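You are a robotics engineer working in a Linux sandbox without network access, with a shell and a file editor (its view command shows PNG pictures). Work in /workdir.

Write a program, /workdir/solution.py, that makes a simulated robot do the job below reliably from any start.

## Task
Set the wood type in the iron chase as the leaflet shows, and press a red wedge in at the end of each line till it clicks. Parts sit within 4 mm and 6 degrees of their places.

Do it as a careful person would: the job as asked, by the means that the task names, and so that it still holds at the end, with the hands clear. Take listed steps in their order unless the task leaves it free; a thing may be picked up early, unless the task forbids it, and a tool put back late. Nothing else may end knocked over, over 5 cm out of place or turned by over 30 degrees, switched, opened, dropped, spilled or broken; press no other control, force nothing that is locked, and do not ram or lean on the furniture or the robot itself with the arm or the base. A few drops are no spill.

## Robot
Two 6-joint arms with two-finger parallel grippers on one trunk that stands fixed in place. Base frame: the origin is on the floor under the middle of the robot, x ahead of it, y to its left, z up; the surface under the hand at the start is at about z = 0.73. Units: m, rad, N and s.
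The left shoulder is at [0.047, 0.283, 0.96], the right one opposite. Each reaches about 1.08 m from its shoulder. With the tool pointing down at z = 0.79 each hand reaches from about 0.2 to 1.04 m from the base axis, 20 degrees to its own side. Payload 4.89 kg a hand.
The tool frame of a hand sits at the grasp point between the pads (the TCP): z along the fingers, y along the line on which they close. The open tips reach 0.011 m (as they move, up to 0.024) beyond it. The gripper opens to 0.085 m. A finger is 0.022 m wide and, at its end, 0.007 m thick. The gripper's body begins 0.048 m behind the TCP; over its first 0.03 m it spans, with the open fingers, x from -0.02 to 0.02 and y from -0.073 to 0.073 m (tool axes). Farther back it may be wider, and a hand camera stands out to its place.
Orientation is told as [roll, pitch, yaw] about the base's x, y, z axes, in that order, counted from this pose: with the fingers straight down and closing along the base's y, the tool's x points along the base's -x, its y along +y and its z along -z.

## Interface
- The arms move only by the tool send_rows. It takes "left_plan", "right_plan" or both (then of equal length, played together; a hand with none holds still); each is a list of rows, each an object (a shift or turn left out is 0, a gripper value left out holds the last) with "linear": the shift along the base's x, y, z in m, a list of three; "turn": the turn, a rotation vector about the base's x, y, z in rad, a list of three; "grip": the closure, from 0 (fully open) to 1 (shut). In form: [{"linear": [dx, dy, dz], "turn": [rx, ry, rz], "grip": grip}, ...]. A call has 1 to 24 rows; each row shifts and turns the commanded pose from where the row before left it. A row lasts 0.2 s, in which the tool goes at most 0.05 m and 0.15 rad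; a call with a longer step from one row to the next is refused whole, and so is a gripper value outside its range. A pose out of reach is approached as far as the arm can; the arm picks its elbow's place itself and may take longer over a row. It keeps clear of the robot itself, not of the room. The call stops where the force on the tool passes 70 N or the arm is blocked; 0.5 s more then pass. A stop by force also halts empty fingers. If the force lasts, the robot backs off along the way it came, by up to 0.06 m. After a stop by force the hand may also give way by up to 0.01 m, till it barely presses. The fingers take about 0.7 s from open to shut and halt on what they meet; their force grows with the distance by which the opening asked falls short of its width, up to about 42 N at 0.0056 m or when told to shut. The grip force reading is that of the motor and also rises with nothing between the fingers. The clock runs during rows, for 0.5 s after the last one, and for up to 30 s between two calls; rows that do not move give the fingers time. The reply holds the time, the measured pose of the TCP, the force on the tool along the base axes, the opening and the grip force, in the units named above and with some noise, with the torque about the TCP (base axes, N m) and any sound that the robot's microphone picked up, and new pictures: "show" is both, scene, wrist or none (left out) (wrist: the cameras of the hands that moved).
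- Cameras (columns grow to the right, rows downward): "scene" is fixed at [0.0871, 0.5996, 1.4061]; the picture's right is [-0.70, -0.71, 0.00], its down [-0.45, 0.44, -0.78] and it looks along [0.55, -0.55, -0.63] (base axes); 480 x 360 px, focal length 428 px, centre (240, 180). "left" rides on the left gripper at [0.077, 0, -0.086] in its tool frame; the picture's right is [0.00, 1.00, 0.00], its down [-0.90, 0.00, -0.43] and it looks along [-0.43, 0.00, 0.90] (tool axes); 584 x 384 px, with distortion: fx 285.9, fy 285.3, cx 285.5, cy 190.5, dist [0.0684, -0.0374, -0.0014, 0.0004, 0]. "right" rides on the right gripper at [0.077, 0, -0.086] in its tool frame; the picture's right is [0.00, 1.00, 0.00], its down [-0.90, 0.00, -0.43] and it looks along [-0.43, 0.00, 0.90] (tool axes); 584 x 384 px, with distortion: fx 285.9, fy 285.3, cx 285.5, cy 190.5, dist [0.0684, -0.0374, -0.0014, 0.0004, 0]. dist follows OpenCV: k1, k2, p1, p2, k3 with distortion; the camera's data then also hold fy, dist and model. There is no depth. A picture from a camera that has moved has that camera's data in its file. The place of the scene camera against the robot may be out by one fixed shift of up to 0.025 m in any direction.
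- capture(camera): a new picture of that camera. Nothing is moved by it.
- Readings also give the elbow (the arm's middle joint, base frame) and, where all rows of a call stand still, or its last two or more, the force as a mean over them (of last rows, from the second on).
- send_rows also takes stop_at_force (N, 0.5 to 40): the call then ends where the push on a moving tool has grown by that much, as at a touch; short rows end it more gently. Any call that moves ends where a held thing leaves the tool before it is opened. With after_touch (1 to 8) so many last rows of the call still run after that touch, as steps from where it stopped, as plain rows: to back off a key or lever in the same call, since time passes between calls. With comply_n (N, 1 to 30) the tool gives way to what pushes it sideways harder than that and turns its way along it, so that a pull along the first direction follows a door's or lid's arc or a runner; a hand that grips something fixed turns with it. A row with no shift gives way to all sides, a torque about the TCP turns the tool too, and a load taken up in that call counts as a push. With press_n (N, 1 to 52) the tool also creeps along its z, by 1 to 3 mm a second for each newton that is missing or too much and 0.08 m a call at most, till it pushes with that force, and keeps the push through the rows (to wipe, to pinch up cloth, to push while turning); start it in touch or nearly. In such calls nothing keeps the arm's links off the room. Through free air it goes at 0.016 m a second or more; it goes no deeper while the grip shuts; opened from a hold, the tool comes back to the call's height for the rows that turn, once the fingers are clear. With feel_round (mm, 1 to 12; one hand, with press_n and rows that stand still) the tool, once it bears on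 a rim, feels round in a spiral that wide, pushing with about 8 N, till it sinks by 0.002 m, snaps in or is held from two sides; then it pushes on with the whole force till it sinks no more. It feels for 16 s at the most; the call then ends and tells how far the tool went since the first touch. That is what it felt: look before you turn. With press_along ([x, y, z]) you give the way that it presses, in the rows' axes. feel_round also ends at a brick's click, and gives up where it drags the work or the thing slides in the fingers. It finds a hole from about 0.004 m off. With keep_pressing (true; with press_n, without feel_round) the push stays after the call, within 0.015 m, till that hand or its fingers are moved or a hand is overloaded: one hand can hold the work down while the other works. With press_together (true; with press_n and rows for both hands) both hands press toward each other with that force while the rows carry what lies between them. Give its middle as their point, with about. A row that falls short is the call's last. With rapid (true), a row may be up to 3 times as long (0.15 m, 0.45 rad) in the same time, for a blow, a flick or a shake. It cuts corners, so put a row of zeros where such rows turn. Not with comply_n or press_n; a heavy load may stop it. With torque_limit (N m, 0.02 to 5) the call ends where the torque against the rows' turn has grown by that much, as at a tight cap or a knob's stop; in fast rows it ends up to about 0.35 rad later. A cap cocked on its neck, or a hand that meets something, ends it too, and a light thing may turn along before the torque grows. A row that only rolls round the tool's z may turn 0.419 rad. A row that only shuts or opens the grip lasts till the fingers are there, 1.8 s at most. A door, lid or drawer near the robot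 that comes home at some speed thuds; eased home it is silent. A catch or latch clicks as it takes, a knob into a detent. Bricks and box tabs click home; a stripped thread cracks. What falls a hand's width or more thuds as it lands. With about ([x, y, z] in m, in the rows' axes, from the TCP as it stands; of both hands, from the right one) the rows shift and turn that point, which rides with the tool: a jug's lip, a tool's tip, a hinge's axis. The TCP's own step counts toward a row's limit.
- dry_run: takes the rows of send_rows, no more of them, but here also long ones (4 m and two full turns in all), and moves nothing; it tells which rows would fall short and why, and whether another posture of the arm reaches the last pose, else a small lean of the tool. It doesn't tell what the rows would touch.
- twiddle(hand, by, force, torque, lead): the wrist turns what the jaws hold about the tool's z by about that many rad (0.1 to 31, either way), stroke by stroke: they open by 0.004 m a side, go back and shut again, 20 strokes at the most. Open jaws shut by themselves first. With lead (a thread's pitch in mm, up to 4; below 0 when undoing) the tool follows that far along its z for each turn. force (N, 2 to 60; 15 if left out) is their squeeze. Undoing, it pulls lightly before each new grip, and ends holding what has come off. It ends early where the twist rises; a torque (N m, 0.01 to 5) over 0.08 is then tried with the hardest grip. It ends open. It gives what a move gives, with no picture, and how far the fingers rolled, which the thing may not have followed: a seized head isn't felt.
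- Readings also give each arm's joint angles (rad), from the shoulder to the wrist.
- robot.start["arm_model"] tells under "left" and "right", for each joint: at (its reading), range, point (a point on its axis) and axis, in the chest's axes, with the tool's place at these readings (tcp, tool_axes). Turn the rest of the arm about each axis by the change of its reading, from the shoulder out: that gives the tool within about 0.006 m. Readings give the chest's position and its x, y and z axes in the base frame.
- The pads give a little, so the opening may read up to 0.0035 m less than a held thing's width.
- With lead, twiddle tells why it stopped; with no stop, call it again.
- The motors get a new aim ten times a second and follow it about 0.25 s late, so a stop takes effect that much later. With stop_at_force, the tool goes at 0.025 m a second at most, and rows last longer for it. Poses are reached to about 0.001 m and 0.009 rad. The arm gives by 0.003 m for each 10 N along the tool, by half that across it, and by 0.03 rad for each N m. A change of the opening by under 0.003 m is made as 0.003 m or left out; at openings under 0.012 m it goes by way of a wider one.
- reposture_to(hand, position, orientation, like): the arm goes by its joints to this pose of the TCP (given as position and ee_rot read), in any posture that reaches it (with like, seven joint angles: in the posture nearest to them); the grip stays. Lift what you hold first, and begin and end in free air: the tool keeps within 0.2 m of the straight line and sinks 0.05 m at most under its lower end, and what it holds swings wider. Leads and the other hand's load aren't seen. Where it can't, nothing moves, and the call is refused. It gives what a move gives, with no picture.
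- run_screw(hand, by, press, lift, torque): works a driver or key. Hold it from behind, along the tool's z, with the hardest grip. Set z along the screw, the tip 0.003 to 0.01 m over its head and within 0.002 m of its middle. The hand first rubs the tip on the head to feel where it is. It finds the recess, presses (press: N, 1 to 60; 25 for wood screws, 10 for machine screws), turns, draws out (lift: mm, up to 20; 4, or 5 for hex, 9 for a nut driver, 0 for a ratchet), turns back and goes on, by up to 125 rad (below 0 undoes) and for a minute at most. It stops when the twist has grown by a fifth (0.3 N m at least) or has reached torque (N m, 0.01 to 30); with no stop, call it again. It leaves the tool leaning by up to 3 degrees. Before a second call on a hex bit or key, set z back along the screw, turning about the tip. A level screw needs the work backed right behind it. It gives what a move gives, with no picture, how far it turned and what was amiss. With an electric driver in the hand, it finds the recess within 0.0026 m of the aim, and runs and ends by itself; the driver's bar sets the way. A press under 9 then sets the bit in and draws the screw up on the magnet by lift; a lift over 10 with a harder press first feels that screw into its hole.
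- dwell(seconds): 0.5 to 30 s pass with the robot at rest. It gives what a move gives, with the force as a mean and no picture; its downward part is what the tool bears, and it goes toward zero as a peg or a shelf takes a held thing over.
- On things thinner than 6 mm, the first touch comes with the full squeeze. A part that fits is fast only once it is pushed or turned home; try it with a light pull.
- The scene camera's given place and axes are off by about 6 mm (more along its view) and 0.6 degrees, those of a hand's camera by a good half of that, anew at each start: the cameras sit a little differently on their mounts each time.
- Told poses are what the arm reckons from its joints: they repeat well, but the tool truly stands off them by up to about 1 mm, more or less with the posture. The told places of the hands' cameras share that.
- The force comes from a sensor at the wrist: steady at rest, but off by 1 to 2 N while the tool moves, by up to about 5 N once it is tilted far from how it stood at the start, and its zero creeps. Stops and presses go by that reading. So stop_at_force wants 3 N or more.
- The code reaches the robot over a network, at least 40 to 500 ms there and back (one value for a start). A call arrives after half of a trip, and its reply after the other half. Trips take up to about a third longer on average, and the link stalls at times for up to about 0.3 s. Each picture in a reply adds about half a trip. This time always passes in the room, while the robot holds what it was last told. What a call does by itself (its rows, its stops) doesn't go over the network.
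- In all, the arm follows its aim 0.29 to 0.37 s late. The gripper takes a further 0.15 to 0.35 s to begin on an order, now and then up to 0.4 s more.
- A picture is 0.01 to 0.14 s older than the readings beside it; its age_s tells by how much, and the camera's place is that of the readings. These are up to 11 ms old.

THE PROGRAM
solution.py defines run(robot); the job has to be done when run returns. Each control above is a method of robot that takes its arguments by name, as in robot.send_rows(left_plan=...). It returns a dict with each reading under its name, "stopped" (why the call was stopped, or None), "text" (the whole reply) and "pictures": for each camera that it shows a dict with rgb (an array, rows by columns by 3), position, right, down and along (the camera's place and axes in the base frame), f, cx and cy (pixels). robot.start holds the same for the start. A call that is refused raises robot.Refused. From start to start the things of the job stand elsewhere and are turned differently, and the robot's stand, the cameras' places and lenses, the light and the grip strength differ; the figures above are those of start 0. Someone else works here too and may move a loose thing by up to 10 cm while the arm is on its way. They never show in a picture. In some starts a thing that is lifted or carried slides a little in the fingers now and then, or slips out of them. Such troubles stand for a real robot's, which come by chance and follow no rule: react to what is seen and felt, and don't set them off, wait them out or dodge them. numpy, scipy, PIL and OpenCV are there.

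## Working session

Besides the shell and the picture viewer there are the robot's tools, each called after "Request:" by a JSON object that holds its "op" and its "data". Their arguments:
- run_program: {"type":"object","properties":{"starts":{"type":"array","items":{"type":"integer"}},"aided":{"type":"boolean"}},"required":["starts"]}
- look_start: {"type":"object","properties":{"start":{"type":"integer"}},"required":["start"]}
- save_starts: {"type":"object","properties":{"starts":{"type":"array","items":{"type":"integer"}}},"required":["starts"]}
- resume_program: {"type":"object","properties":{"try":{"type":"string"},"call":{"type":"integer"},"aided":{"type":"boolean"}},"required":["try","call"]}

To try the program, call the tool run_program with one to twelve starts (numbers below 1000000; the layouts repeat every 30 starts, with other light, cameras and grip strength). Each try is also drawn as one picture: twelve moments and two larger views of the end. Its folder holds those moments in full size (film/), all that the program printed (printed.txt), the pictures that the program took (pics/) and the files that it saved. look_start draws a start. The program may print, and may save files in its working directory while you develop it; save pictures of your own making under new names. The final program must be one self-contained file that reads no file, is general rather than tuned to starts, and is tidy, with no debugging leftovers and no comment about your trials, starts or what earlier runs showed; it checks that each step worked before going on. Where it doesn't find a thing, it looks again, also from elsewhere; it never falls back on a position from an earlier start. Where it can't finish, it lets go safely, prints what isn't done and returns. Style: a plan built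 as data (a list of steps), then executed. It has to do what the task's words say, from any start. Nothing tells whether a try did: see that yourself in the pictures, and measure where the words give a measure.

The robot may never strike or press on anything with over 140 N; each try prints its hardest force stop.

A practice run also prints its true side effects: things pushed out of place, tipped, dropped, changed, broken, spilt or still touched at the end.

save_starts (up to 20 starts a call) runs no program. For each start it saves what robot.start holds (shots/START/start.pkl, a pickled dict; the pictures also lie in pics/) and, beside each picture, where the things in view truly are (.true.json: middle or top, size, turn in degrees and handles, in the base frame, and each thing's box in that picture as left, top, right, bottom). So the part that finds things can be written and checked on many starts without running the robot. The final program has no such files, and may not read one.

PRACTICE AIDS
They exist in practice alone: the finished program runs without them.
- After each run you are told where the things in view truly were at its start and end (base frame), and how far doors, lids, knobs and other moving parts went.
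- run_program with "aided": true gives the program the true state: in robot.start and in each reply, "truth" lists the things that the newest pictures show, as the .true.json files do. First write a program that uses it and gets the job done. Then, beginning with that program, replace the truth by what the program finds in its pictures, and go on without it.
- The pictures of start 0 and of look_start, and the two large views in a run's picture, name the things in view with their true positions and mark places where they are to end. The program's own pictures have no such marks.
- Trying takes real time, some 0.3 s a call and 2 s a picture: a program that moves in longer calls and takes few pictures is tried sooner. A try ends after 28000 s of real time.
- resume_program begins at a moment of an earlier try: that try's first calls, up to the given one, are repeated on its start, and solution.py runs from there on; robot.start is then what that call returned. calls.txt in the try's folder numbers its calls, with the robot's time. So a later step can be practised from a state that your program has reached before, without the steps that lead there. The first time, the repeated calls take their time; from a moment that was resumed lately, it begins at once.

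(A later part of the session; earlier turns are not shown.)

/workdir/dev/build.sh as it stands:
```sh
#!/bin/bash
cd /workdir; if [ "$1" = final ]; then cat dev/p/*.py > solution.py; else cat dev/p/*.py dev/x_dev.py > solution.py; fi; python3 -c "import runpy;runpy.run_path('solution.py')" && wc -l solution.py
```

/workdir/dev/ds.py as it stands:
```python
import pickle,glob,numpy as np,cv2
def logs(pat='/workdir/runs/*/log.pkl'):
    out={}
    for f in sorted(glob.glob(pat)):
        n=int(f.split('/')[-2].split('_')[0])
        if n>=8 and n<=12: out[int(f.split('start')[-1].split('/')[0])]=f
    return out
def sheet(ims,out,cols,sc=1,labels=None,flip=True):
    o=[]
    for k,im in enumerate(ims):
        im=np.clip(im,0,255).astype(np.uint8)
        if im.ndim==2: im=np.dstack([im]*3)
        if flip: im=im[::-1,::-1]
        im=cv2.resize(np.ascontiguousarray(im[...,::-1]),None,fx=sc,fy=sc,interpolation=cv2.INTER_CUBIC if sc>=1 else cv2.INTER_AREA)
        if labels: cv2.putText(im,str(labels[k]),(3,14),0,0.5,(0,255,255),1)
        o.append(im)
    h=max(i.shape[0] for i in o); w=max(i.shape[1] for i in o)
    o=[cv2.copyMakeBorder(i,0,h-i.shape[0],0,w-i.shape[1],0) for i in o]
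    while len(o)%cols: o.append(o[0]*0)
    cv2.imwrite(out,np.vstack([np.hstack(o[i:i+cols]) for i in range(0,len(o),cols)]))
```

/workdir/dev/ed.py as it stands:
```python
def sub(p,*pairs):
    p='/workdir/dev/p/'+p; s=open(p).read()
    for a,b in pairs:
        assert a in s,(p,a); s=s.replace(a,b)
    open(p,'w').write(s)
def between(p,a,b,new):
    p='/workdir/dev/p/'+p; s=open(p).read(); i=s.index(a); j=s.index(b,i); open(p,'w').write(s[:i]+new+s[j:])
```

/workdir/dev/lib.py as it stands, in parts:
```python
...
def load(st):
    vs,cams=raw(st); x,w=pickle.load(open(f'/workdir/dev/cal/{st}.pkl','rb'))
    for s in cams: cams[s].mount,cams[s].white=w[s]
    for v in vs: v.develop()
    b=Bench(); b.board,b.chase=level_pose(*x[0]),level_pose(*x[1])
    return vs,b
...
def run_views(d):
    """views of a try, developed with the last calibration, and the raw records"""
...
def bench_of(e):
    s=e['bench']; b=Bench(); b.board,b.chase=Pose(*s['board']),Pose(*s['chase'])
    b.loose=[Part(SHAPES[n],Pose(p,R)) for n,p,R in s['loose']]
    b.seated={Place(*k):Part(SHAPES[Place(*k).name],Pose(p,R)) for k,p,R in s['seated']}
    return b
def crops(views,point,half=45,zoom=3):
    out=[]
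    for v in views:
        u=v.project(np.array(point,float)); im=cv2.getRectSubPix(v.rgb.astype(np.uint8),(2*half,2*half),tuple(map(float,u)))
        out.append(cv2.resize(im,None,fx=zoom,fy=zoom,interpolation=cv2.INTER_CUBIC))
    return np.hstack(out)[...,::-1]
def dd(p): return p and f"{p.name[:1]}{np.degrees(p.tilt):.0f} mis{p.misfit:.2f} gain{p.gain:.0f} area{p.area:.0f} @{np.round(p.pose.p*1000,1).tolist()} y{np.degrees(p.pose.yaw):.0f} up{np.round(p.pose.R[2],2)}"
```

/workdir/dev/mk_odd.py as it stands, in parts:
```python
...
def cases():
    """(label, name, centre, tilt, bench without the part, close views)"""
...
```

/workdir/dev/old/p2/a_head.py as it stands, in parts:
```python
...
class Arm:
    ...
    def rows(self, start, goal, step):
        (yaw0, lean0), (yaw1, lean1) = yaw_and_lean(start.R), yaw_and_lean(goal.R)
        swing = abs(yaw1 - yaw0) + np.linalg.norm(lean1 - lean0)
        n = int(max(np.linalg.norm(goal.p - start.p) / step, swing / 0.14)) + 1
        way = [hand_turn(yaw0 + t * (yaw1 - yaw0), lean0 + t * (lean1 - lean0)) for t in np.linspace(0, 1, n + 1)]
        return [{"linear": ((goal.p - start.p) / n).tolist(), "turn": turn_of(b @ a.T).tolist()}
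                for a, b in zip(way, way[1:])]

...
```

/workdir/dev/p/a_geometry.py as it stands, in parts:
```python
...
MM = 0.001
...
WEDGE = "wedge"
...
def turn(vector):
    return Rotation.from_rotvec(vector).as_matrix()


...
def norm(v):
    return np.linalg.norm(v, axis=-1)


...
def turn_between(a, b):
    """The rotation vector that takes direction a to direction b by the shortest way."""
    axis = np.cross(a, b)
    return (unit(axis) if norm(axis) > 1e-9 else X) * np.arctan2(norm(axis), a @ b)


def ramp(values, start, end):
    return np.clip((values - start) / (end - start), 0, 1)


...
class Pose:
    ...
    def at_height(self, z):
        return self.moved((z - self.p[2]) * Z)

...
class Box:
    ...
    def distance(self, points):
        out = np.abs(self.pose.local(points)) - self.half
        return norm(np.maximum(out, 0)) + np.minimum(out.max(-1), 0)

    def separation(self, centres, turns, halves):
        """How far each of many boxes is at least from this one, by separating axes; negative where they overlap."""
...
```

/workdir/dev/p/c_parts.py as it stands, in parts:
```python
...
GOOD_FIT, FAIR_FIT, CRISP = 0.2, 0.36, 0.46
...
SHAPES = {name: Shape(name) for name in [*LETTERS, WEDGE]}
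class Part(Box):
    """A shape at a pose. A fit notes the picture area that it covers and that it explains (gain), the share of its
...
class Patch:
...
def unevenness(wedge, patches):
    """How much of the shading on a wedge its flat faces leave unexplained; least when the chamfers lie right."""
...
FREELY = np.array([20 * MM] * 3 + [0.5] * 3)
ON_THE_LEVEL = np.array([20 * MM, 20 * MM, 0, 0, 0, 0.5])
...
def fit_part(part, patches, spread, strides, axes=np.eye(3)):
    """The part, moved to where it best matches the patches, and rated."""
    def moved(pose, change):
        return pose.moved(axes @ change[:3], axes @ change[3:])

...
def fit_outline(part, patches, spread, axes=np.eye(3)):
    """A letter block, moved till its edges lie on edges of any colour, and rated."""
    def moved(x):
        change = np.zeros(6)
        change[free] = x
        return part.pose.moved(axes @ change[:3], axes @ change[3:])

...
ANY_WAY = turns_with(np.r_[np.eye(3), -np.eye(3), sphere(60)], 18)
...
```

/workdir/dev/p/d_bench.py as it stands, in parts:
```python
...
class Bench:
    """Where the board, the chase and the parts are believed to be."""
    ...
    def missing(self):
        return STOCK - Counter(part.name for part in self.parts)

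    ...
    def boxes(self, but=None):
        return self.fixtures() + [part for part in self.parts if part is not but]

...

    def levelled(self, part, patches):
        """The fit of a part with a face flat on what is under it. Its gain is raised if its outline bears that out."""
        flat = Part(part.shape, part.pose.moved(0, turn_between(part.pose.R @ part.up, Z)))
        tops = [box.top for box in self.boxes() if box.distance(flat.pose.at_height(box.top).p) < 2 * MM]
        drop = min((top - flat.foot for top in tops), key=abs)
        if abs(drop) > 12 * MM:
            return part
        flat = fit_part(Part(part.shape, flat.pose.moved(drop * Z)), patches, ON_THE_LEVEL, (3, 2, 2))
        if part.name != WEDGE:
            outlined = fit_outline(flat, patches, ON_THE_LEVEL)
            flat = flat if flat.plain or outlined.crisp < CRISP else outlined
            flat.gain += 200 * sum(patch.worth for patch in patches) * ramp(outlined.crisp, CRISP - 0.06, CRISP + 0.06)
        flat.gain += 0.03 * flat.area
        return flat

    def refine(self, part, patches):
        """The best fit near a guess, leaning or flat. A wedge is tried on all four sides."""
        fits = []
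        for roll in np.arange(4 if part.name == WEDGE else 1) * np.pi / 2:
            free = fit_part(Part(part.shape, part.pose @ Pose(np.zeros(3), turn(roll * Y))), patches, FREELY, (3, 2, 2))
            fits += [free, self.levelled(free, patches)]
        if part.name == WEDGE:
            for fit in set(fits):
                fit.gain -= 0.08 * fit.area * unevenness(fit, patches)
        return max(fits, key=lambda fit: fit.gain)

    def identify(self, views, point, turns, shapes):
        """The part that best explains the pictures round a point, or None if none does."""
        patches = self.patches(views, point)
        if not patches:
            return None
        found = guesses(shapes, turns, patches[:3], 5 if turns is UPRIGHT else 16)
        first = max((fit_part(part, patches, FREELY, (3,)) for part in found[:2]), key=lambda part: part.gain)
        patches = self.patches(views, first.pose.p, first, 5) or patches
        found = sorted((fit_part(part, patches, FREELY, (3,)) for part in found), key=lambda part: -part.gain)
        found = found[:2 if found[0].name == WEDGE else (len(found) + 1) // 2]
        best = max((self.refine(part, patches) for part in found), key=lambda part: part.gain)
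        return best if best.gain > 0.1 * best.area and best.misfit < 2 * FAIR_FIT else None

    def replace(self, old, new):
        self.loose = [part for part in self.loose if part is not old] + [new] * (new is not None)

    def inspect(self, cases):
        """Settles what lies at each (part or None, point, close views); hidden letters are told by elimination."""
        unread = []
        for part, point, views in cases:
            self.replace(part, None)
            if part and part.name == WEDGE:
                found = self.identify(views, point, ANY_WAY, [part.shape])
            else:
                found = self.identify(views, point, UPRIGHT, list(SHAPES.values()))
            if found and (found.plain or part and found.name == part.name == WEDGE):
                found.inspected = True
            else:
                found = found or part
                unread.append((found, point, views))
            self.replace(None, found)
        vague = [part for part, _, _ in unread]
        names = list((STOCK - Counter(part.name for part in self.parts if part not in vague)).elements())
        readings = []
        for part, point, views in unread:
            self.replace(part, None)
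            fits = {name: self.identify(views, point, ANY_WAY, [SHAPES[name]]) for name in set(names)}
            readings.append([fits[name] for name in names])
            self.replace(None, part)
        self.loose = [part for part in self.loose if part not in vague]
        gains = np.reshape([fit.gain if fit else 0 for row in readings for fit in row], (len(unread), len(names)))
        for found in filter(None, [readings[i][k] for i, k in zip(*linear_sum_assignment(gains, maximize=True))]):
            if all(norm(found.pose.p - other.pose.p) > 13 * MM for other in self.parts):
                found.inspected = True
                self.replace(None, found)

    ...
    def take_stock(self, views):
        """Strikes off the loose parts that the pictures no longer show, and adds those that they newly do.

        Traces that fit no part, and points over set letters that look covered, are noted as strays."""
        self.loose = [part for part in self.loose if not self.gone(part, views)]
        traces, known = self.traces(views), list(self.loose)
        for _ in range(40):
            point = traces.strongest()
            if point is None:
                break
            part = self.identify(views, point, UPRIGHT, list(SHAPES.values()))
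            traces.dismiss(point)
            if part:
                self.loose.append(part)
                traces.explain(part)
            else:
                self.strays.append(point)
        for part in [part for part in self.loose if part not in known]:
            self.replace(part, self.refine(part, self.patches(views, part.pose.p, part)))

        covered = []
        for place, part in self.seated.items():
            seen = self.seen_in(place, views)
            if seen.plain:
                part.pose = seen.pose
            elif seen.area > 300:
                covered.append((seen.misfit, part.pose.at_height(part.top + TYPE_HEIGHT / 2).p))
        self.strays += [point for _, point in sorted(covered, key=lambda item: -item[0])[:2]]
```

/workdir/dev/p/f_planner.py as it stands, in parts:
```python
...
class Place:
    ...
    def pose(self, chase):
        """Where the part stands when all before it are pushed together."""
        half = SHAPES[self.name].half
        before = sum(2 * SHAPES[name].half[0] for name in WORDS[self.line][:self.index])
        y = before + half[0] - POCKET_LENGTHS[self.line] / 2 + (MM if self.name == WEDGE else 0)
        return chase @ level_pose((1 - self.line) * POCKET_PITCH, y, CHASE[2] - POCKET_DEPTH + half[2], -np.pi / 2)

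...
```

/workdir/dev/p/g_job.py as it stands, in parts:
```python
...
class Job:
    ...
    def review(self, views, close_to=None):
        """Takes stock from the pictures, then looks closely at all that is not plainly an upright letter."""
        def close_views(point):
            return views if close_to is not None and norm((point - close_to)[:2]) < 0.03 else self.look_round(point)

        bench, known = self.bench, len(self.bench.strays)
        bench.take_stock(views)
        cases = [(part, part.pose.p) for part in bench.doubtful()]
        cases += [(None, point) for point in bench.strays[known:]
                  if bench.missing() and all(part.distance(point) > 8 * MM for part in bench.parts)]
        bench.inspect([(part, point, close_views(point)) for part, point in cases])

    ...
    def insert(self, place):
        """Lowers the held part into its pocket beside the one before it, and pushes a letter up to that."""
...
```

```bash
cd /workdir/dev; grep -v '    \. ' ../runs/014_start13/dev.txt | head -40 | cut -c1-700; python3 - <<'EOF'
from lib import *
V,E=run_views('014_start13'); print([(i,e['tag'][:22]) for i,e in enumerate(E[:60])])
EOF
```

```text
  61.5 #19   edges share 0.83 moved [-0.3  0.5  1.8  0.6  0.4 -0.1 -0.3]
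  61.5 #19 stock v17 19 - [] + ['K0:0.10@[705, -48, 753]y-92', 'O0:0.06@[775, 309, 753]y168', 'O0:0.05@[791, 9, 753]y-15', 'O0:0.10@[703, 29, 753]y-69', 'C0:0.07@[770, -92, 753]y-95', 'R0:0.08@[780, 466, 753]y-93', 'S7:0.10@[779, 399, 754]y-94', 'D0:0.09@[705, 330, 753]y-87', 'w90:0.01@[662, -206, 739]y-88', 'I58:0.27@[790, -202, 747]y61', 'A0:0.07@[570, 475, 753]y-23', 'S0:0.13@[589, -120, 753]y-169', 'S0:0.22@[641, -66, 753]y-155', 'B0:0.07@[695, 493, 753]y-151', 'w0:0.05@[635, 383, 752]y107', 'w0:0.01@[553, -58, 752]y-62', 'E0:0.08@[705, 398, 753]y-91', 'I61:0.14@[529, 362, 737]y22', 'I32:0.38@[790, -199, 746]y87'] strays []
 231.8 #51   inspect v41 [553. -58. 752.] w w0:0.03@[554, -58, 752]y-62
 231.8 #51   inspect v41 [635. 383. 752.] w None
 231.8 #51   inspect v41 [ 662. -206.  739.] w w90:0.01@[662, -205, 739]y-53
 231.8 #51   inspect v41 [635. 383. 752.] C None
 231.8 #51   inspect v41 [635. 383. 752.] w None
 231.8 #51   inspect v41 [635. 383. 752.] N None
 231.8 #51   inspect v41 [529. 362. 737.] C C122:0.15@[524, 366, 745]y-155
 231.8 #51   inspect v41 [529. 362. 737.] w None
 231.8 #51   inspect v41 [529. 362. 737.] N N91:0.19@[532, 368, 745]y-105
 231.8 #51   inspect v41 [ 790. -202.  747.] C C95:0.07@[792, -203, 750]y73
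 231.8 #51   inspect v41 [ 790. -202.  747.] w None
 231.8 #51   inspect v41 [ 790. -202.  747.] N N90:0.06@[792, -203, 746]y10
 313.0 #70   edges share 0.82 moved [ 0.2  0.1 -0.  -0.  -0.1 -0.  -0.5]
 313.0 #70 stock v57 19 - ['I0:0.15@[792, -197, 741]y82'] + ['w0:0.05@[590, 301, 752]y-71', 'C37:0.38@[792, -204, 748]y-111', 'C0:0.15@[813, 123, 753]y5'] strays []
 353.1 #77   inspect v63 [590. 301. 752.] w w0:0.06@[590, 302, 752]y110
 353.1 #77   inspect v63 [ 792. -204.  748.] I I92:0.14@[792, -203, 752]y-2
 353.1 #77   inspect v63 [ 792. -204.  748.] N N90:0.07@[792, -204, 746]y180
 353.1 #77 PLAN the C of CARDS left C0:0.15@[813, 123, 753]y5 w38/48 yaw5 lean0 clear5.7 0.1s
 365.9 #79   confirm v64 C misfit 0.08 area 1135 shift [-0.5  0.3  0. ] turn [-0.   0.  -0.1]
 377.6 #84   carry v65 C misfit 0.08 area 1126 shift [0.6 0.  0.1] turn [-0.   0.6  0. ]
 377.6 #84   edges share 0.92 moved [-0.5  0.   1.7]
 387.8 #89   seen_at v66 C misfit 0.05 area 1124 shift [ 0.5 -0.4  0. ] turn [0.  0.  0.4]
 387.8 #89 PLAN the A of CARDS left A0:0.07@[570, 475, 753]y-23 w38/48 yaw-23 lean0 clear10.0 0.1s
 392.1 #90   confirm v67 A misfit 0.03 area 1518 shift [-0.1 -0.1  0. ] turn [ 0.  -0.   0.3]
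 404.4 #95   carry v68 A misfit 0.09 area 1469 shift [ 0.2  0.2 -0.3] turn [-0.   0.3 -0. ]
 404.4 #95   edges share 0.91 moved [0.1 0.1 0.2]
 414.2 #100   seen_at v69 A misfit 0.05 area 1517 shift [0.1 0.5 0. ] turn [0.  0.  0.2]
 414.2 #100 PLAN the R of CARDS left R0:0.08@[780, 466, 753]y-93 w38/48 yaw87 lean0 clear5.8 0.1s
 421.9 #102   confirm v70 R misfit 0.06 area 1268 shift [-0.3  0.3  0. ] turn [-0.   0.   0.3]
 433.4 #107   carry v71 R misfit 0.14 area 1239 shift [ 0.1 -0.1  0.2] turn [-0.   0.2 -0. ]
 433.4 #107   edges share 0.89 moved [ 0.1 -0.1 -0. ]
 443.8 #112   seen_at v72 R misfit 0.11 area 964 shift [0.6 0.8 0. ] turn [ 0.   0.  -1.3]
 443.8 #112 PLAN the D of CARDS left D0:0.09@[705, 330, 753]y-87 w38/48 yaw-87 lean0 clear10.0 0.1s
 451.3 #114   confirm v73 D misfit 0.04 area 1313 shift [-0.3 -0.6  0. ] turn [-0.   0.  -0.3]
 461.3 #119   carry v74 D misfit 0.02 area 1300 shift [ 0.1  0.2 -0.4] turn [-0.   0.9  0. ]
 461.3 #119   edges share 0.96 moved [ 0.2 -0.4 -0.7]
 471.3 #124   seen_at v75 D misfit 0.05 area 1314 shift [-0.3 -0.2  0. ] turn [0.  0.  0.7]
 471.3 #124 PLAN the S of CARDS left S0:0.13@[589, -120, 753]y-169 w38/48 yaw11 lean0 clear10.0 0.1s
[(0, '__init__/__init__/run/'), (1, '__init__/__init__/run/'), (2, 'look/find_board/take_s'), (3, 'look/find_board/take_s'), (4, 'look/survey/take_stock'), (5, 'look/survey/take_stock'), (6, 'look/survey/take_stock'), (7, 'look/survey/take_stock'), (8, 'look/survey/take_stock'), (9, 'look/survey/take_stock'), (10, 'look/survey/take_stock'), (11, 'look/survey/take_stock'), (12, 'look/survey/take_stock'), (13, 'look/survey/take_stock'), (14, 'look/survey/take_stock'), (15, 'look/survey/take_stock'), (16, 'look/survey/take_stock'), (17, 'look/survey/take_stock'), (18, 'look/look_round/close_'), (19,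 'look/look_round/close_'), (20, 'look/look_round/close_'), (21, 'look/look_round/close_'), (22, 'look/look_round/close_'), (23, 'look/look_round/close_'), (24, 'look/look_round/close_'), (25, 'look/look_round/close_'), (26, 'look/look_round/close_'), (27, 'look/look_round/close_'), (28, 'look/look_round/close_'), (29, 'look/look_round/close_'), (30, 'look/look_round/close_'), (31, 'look/look_round/close_'), (32, 'look/look_round/close_'), (33, 'look/look_round/close_'), (34, 'look/look_round/close_'), (35, 'look/look_round/close_'), (36, 'look/look_round/close_'), (37, 'look/look_round/close_'), (38, 'look/look_round/close_'), (39, 'look/look_round/close_'), (40, 'look/look_round/close_'), (41, 'look/look_round/close_'), (42, 'look/survey/take_stock'), (43, 'look/survey/take_stock'), (44, 'look/survey/take_stock'), (45, 'look/survey/take_stock'), (46, 'look/survey/take_stock'), (47, 'look/survey/take_stock'), (48, 'look/survey/take_stock'), (49, 'look/survey/take_stock'), (50, 'look/survey/take_stock'), (51, 'look/survey/take_stock'), (52, 'look/survey/take_stock'), (53, 'look/survey/take_stock'), (54, 'look/survey/take_stock'), (55, 'look/survey/take_stock'), (56, 'look/survey/take_stock'), (57, 'look/survey/take_stock'), (58, 'look/look_round/close_'), (59, 'look/look_round/close_')]
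```

```bash
cd /workdir/dev; cat > t_h.py <<'EOF'
from lib import *
C=pickle.load(open('odd.pkl','rb')); rows=[]
for k in map(int,sys.argv[1:]):
    run,name,c,tilt,idx=C[k]; V,E=run_views(run); rows.append(crops([V[i] for i in idx],c,55,3))
cv2.imwrite('/tmp/a.png',np.vstack(rows))
EOF
python3 t_h.py 14 11 13
```

```text
(no output)
```

View /tmp/a.png

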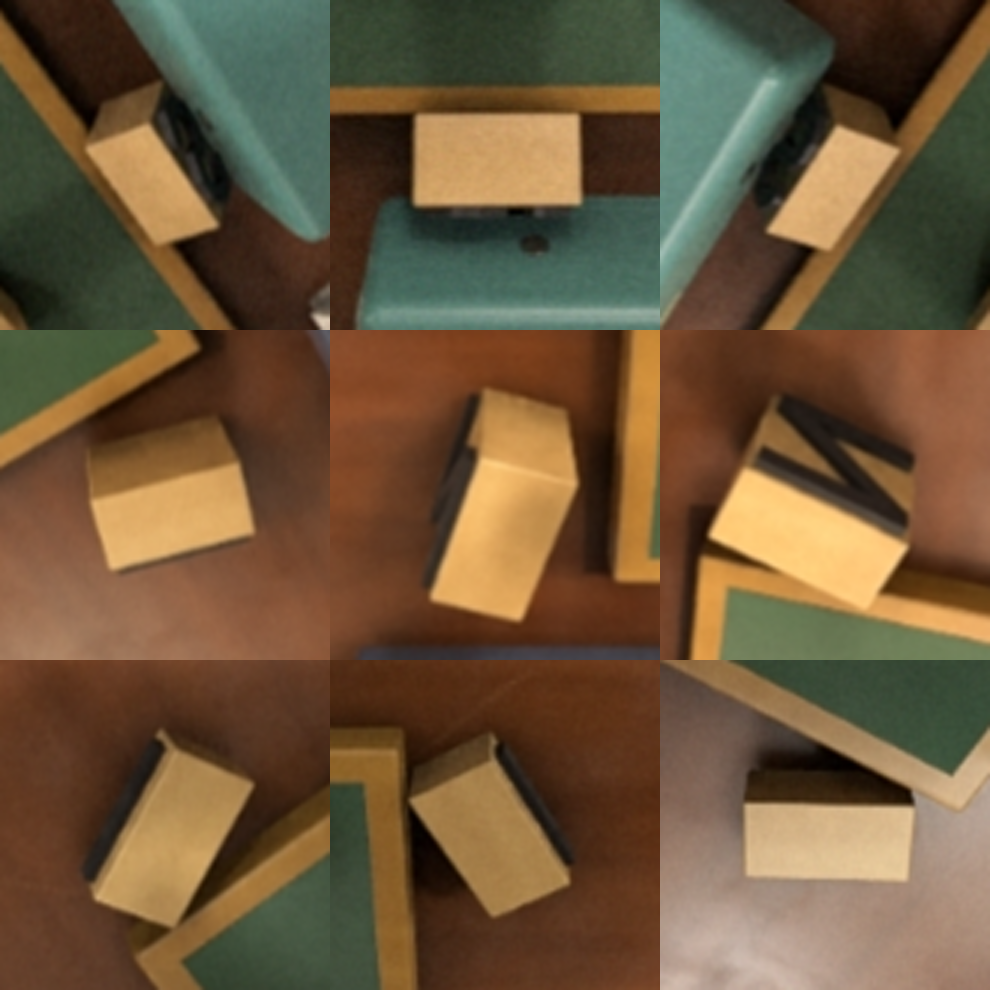

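```bash
cd /workdir/dev; cat > /tmp/ed3.py <<'EOF'
import sys; sys.path.insert(0,'/workdir/dev')
from ed import *
between('d_bench.py','    def levelled','    def identify','''    def levelled(self, part, patches):
        """The fit of a part with a face flat on what is under it, or None if it is far from that."""
        flat = Part(part.shape, part.pose.moved(0, turn_between(part.pose.R @ part.up, Z)))
        tops = [box.top for box in self.boxes() if box.distance(flat.pose.at_height(box.top).p) < 2 * MM]
        drop = min((top - flat.foot for top in tops), key=abs)
        flat.pose = flat.pose.moved(drop * Z)
        return fit_part(flat, patches, ON_THE_LEVEL, (3, 2, 2)) if abs(drop) < 12 * MM else None

    def leans(self, part):
        """Whether a part is well off the level and touches two things without sinking into any."""
        gaps = sorted(box.separation(part.pose.p[None], part.pose.R[None], part.half[None])[0] for box in self.boxes())
        return part.pose.R[2] @ part.up < 0.98 and -3 * MM < gaps[0] and gaps[1] < 3 * MM

    def favoured(self, fit, patches):
        """A fit with its gain raised if the part could rest so and its faces or its outline bear that out."""
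        if fit.name == WEDGE:
            fit.gain -= 0.08 * fit.area * unevenness(fit, patches)
        elif fit.flat or self.leans(fit):
            outlined = fit_outline(fit, patches, ON_THE_LEVEL if fit.flat else FREELY)
            fit = fit if fit.plain or outlined.crisp < CRISP else outlined
            worth = sum(patch.worth for patch in patches)
            fit.gain += (200 if fit.flat else 160) * worth * ramp(outlined.crisp, CRISP - 0.06, CRISP + 0.06)
        fit.gain += 0.03 * fit.area * fit.flat
        return fit

    def refine(self, part, patches):
        """The best fit near a guess, leaning or flat. A wedge is tried on all four sides."""
        fits = []
        for roll in np.arange(4 if part.name == WEDGE else 1) * np.pi / 2:
            free = fit_part(Part(part.shape, part.pose @ Pose(np.zeros(3), turn(roll * Y))), patches, FREELY, (3, 2, 2))
            fits += [free, self.levelled(free, patches)]
        return max((self.favoured(fit, patches) for fit in fits if fit), key=lambda fit: fit.gain)

''')
sub('d_bench.py',
('''            if all(norm(found.pose.p - other.pose.p) > 13 * MM for other in self.parts):
''','''            if self.has_room_for(found):
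'''),
('''    def replace(self, old, new):''','''    def has_room_for(self, part):
        return all(norm(part.pose.p - other.pose.p) > 13 * MM for other in self.parts)

    def replace(self, old, new):'''),
('''            if part:
                self.loose.append(part)''','''            if part and self.has_room_for(part):
                self.loose.append(part)'''),
('''            self.replace(part, self.refine(part, self.patches(views, part.pose.p, part)))
''','''            self.replace(part, None)
            patches = self.patches(views, part.pose.p, part)
            self.replace(None, self.refine(part, patches) if patches else part)
'''))
EOF
python3 /tmp/ed3.py; python3 t_g.py 014_start10 014_start13 014_start16 014_start7  > /tmp/e1.txt 2>&1 & python3 t_g.py 014_start24 013_start24 014_start1 012_start0 > /tmp/e2.txt 2>&1; wait; cat /tmp/e1.txt /tmp/e2.txt
```

```text
014_start10 19 5 {} 26+10s E0(D0) e47.6 m0.06 c0.00 | w0:0.02 | w0:0.05 | w90:0.03 | S44(S44) e0.9 m0.06 c0.69 | S90(S90) e1.5 m0.09 c0.60
014_start13 17 7 {'N': 1, 'wedge': 1} 27+31s E0(D0) e68.0 m0.08 c0.00 | w0:0.03 | w90:0.01 | I90(I90) e0.6 m0.13 c0.50 | C94(N90) e4.8 m0.07 c0.00
014_start16 19 5 {} 29+15s E0(B0) e47.5 m0.08 c0.00 | w0:0.04 | w0:0.04 | w90:0.03 | C90(C90) e0.6 m0.13 c0.70 | I90(I90) e0.5 m0.11 c0.52
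014_start7 19 5 {} 28+14s E0(D0) e68.1 m0.06 c0.00 | w0:0.01 | w0:0.04 | w0:0.04 | N28(N24) e1.4 m0.10 c0.60 | I90(I90) e0.5 m0.17 c0.56
014_start24 19 5 {} 27+8s E0(R0) e67.1 m0.12 c0.00 | w0:0.02 | w0:0.04 | w90:0.01 | S180(S54) e6.7 m0.32 c0.54
013_start24 19 5 {} 27+8s E0(R0) e67.2 m0.12 c0.00 | w0:0.03 | w0:0.04 | w90:0.02 | S59(S54) e1.0 m0.25 c0.65
014_start1 19 5 {} 26+16s E0(D0) e49.5 m0.09 c0.00 | w0:0.04 | w180:0.01 | w90:0.01 | A21(A20) e1.0 m0.07 c0.74 | N31(N31) e0.8 m0.06 c0.60
012_start0 19 6 {} 29+16s E0(B0) e47.6 m0.08 c0.00 | w0:0.03 | w0:0.02 | w0:0.03 | N25(N23) e0.5 m0.10 c0.55 | S30(S29) e0.7 m0.06 c0.64
```

```bash
cd /workdir/dev; cat > t_i.py <<'EOF'
from lib import *
C=pickle.load(open('odd.pkl','rb'))
old=Bench.favoured
def fav(self,fit,P):
    g=fit.gain; r=old(self,fit,P); print('     ',dd(r),'was %.0f'%g,'c%.2f'%r.crisp,'flat' if fit.flat else 'leans' if self.leans(fit) else '', 'w%.2f'%sum(p.worth for p in P)); return r
Bench.favoured=fav
for a in sys.argv[1:]:
    k,names=a.split(':'); run,name,c,tilt,idx=C[int(k)]; V,E=run_views(run); b=bench_of(E[idx[0]]); b.loose=[p for p in b.loose if norm(p.pose.p-c)>0.015]; vs=[V[i] for i in idx]
    print(run,name,c,tilt)
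    for n in names: print(' ',n,dd(b.identify(vs,c+(-0.002,0.002,0.002),ANY_WAY,[SHAPES[n]])))
EOF
python3 t_i.py 11:CN 14:S | cut -c1-150
```

```text
014_start13 N [ 0.79 -0.2   0.75] 90
      C100 mis0.10 gain1452 area2161 @[791.9, -202.3, 750.3] y-101 up[ 0.99  0.01 -0.17] was 1452 c0.00  w2.00
      C90 mis0.19 gain1298 area1834 @[793.2, -202.5, 740.7] y91 up[ 1. -0.  0.] was 1243 c0.00 flat w2.00
      C107 mis0.10 gain1437 area2219 @[792.2, -201.7, 750.6] y-109 up[ 0.96 -0.03 -0.29] was 1437 c0.00  w2.00
      C90 mis0.19 gain1286 area1835 @[793.3, -202.2, 740.7] y-108 up[ 1. -0.  0.] was 1231 c0.00 flat w2.00
      C98 mis0.10 gain1445 area2129 @[792.0, -202.3, 750.0] y84 up[-0.99 -0.02 -0.14] was 1445 c0.00  w2.00
      C90 mis0.18 gain1307 area1826 @[793.3, -202.5, 740.7] y-111 up[-1. -0. -0.] was 1252 c0.00 flat w2.00
      C106 mis0.11 gain1425 area2177 @[792.2, -201.7, 750.4] y73 up[-0.96  0.02 -0.27] was 1425 c0.00  w2.00
      C90 mis0.18 gain1300 area1826 @[793.3, -202.2, 740.7] y-94 up[-1. -0.  0.] was 1245 c0.00 flat w2.00
      C176 mis0.13 gain1379 area2111 @[792.9, -201.5, 747.3] y-105 up[-0.05 -0.05 -1.  ] was 1379 c0.00  w2.00
      C180 mis0.17 gain1310 area1880 @[793.3, -201.2, 741.2] y-102 up[-0. -0. -1.] was 1254 c0.00 flat w2.00
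      C105 mis0.11 gain1427 area2159 @[792.2, -201.9, 750.3] y75 up[-0.97  0.01 -0.25] was 1427 c0.00  w2.00
      C90 mis0.18 gain1302 area1826 @[793.3, -202.2, 740.7] y160 up[-1. -0.  0.] was 1247 c0.00 flat w2.00
      C174 mis0.12 gain1385 area2113 @[792.9, -201.2, 747.5] y75 up[ 0.09  0.05 -0.99] was 1385 c0.00  w2.00
      C180 mis0.17 gain1307 area1880 @[793.3, -201.2, 741.2] y78 up[-0. -0. -1.] was 1250 c0.00 flat w2.00
      C93 mis0.12 gain1383 area2102 @[791.0, -202.9, 748.9] y166 up[ 0.54 -0.84 -0.05] was 1383 c0.00  w2.00
      C90 mis0.18 gain1180 area1879 @[790.8, -202.7, 748.7] y164 up[-0. -1.  0.] was 1124 c0.00 flat w2.00
  C C100 mis0.10 gain1452 area2161 @[791.9, -202.3, 750.3] y-101 up[ 0.99  0.01 -0.17]
      N96 mis0.09 gain1478 area2495 @[792.2, -202.6, 746.9] y-106 up[ 0.99 -0.   -0.1 ] was 1478 c0.00  w1.95
      N90 mis0.06 gain2011 area2521 @[792.0, -203.6, 745.7] y-118 up[ 1. -0.  0.] was 1500 c0.68 flat w1.95
      N90 mis0.09 gain1467 area2414 @[792.0, -203.5, 745.3] y164 up[ 0.06 -1.   -0.  ] was 1467 c0.00  w1.95
      N90 mis0.11 gain1466 area2570 @[790.9, -202.9, 748.7] y166 up[-0. -1.  0.] was 1389 c0.00 flat w1.95
      N96 mis0.13 gain1376 area2334 @[792.8, -202.1, 745.4] y169 up[-0.06 -0.99 -0.1 ] was 1376 c0.00  w1.95
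      N90 mis0.14 gain1394 area2560 @[791.2, -202.1, 748.7] y169 up[-0. -1.  0.] was 1317 c0.00 flat w1.95
      N98 mis0.13 gain1359 area2428 @[792.2, -201.8, 746.6] y-9 up[-0.11  0.98 -0.15] was 1359 c0.00  w1.95
      N90 mis0.15 gain1371 area2552 @[791.3, -201.9, 748.7] y-10 up[0. 1. 0.] was 1294 c0.00 flat w1.95
      N98 mis0.16 gain1284 area2553 @[792.6, -201.9, 747.7] y177 up[ 0.54 -0.83 -0.14] was 1284 c0.00  w1.95
      N90 mis0.16 gain1315 area2521 @[791.6, -201.5, 748.7] y173 up[-0. -1. -0.] was 1239 c0.00 flat w1.95
      N98 mis0.14 gain1347 area2544 @[792.7, -202.5, 747.7] y147 up[-0.93 -0.34 -0.14] was 1347 c0.00  w1.95
      N90 mis0.06 gain2009 area2517 @[792.0, -203.6, 745.7] y-43 up[-1.  0.  0.] was 1441 c0.68 flat w1.95
      N104 mis0.12 gain1389 area2568 @[792.7, -201.4, 747.5] y57 up[-0.97  0.08 -0.24] was 1389 c0.00  w1.95
      N90 mis0.06 gain2010 area2519 @[792.0, -203.6, 745.7] y-95 up[-1. -0. -0.] was 1450 c0.68 flat w1.95
      N86 mis0.20 gain1161 area2366 @[793.7, -199.0, 744.8] y-14 up[-0.04 -1.    0.07] was 1161 c0.00  w1.95
      N90 mis0.23 gain1141 area2561 @[792.8, -199.1, 748.7] y-13 up[ 0. -1. -0.] was 1064 c0.00 flat w1.95
  N N90 mis0.06 gain2011 area2521 @[792.0, -203.6, 745.7] y-118 up[ 1. -0.  0.]
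014_start24 S [0.88 0.34 0.75] 54
      S54 mis0.22 gain863 area1859 @[880.5, 341.2, 746.0] y-10 up[-0.8  -0.14  0.59] was 659 c0.49 leans w1.68
      S90 mis0.34 gain528 area1718 @[878.4, 341.4, 740.1] y-51 up[-1. -0.  0.] was 476 c0.00 flat w1.68
      S79 mis0.23 gain636 area1867 @[875.9, 341.3, 746.0] y-11 up[-0.98 -0.04  0.19] was 636 c0.00  w1.68
      S90 mis0.30 gain606 area1641 @[875.7, 341.1, 740.1] y-1 up[-1.  0.  0.] was 557 c0.00 flat w1.68
      S53 mis0.22 gain928 area1872 @[880.0, 342.6, 748.0] y-170 up[ 0.79 -0.09  0.61] was 655 c0.62 leans w1.68
      S90 mis0.33 gain536 area1712 @[878.2, 341.4, 740.1] y175 up[1. 0. 0.] was 484 c0.00 flat w1.68
      S54 mis0.25 gain592 area1589 @[882.5, 342.6, 744.1] y112 up[0.39 0.71 0.59] was 592 c0.00  w1.68
      S90 mis0.46 gain248 area1646 @[879.5, 343.5, 748.6] y113 up[-0.  1. -0.] was 199 c0.00 flat w1.68
      S61 mis0.21 gain580 area1457 @[882.3, 341.2, 742.5] y-100 up[ 0.5  -0.72  0.49] was 580 c0.00  w1.68
      S90 mis0.37 gain383 area1518 @[876.1, 342.5, 748.6] y-80 up[-0. -1.  0.] was 337 c0.00 flat w1.68
      S87 mis0.23 gain635 area1800 @[874.9, 342.3, 746.4] y-108 up[ 0.99 -0.13  0.05] was 635 c0.00  w1.68
      S90 mis0.30 gain604 area1640 @[875.7, 341.2, 740.1] y-127 up[1. 0. 0.] was 555 c0.00 flat w1.68
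      S75 mis0.26 gain567 area1885 @[876.4, 342.6, 746.0] y-65 up[-0.76 -0.59  0.26] was 567 c0.00  w1.68
      S90 mis0.30 gain594 area1657 @[876.2, 341.4, 740.1] y89 up[-1.  0. -0.] was 545 c0.00 flat w1.68
      S86 mis0.25 gain589 area1630 @[875.3, 342.5, 744.2] y-90 up[-0.59 -0.81  0.06] was 589 c0.00  w1.68
      S90 mis0.32 gain516 area1466 @[874.2, 342.6, 748.6] y-89 up[-0. -1. -0.] was 413 c0.00 flat w1.68
  S S53 mis0.22 gain928 area1872 @[880.0, 342.6, 748.0] y-170 up[ 0.79 -0.09  0.61]
```

```bash
cd /workdir/dev; cat > /tmp/ed4.py <<'EOF'
import sys; sys.path.insert(0,'/workdir/dev')
from ed import *
sub('d_bench.py',
('''        for found in filter(None, [readings[i][k] for i, k in zip(*linear_sum_assignment(gains, maximize=True))]):
''','''        chosen = filter(None, [readings[i][k] for i, k in zip(*linear_sum_assignment(gains, maximize=True))])
        for found in sorted(chosen, key=lambda part: -part.gain):
'''))
sub('g_job.py',
('''        cases += [(None, point) for point in bench.strays[known:]
                  if bench.missing() and all(part.distance(point) > 8 * MM for part in bench.parts)]
''','''        for point in bench.strays[known:] if bench.missing() else ():
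            if (all(part.distance(point) > 8 * MM for part in bench.parts)
                    and all(norm(point - other) > 28 * MM for _, other in cases)):
                cases.append((None, point))
'''))
EOF
python3 /tmp/ed4.py; ./build.sh
```

```text
1840 solution.py
```

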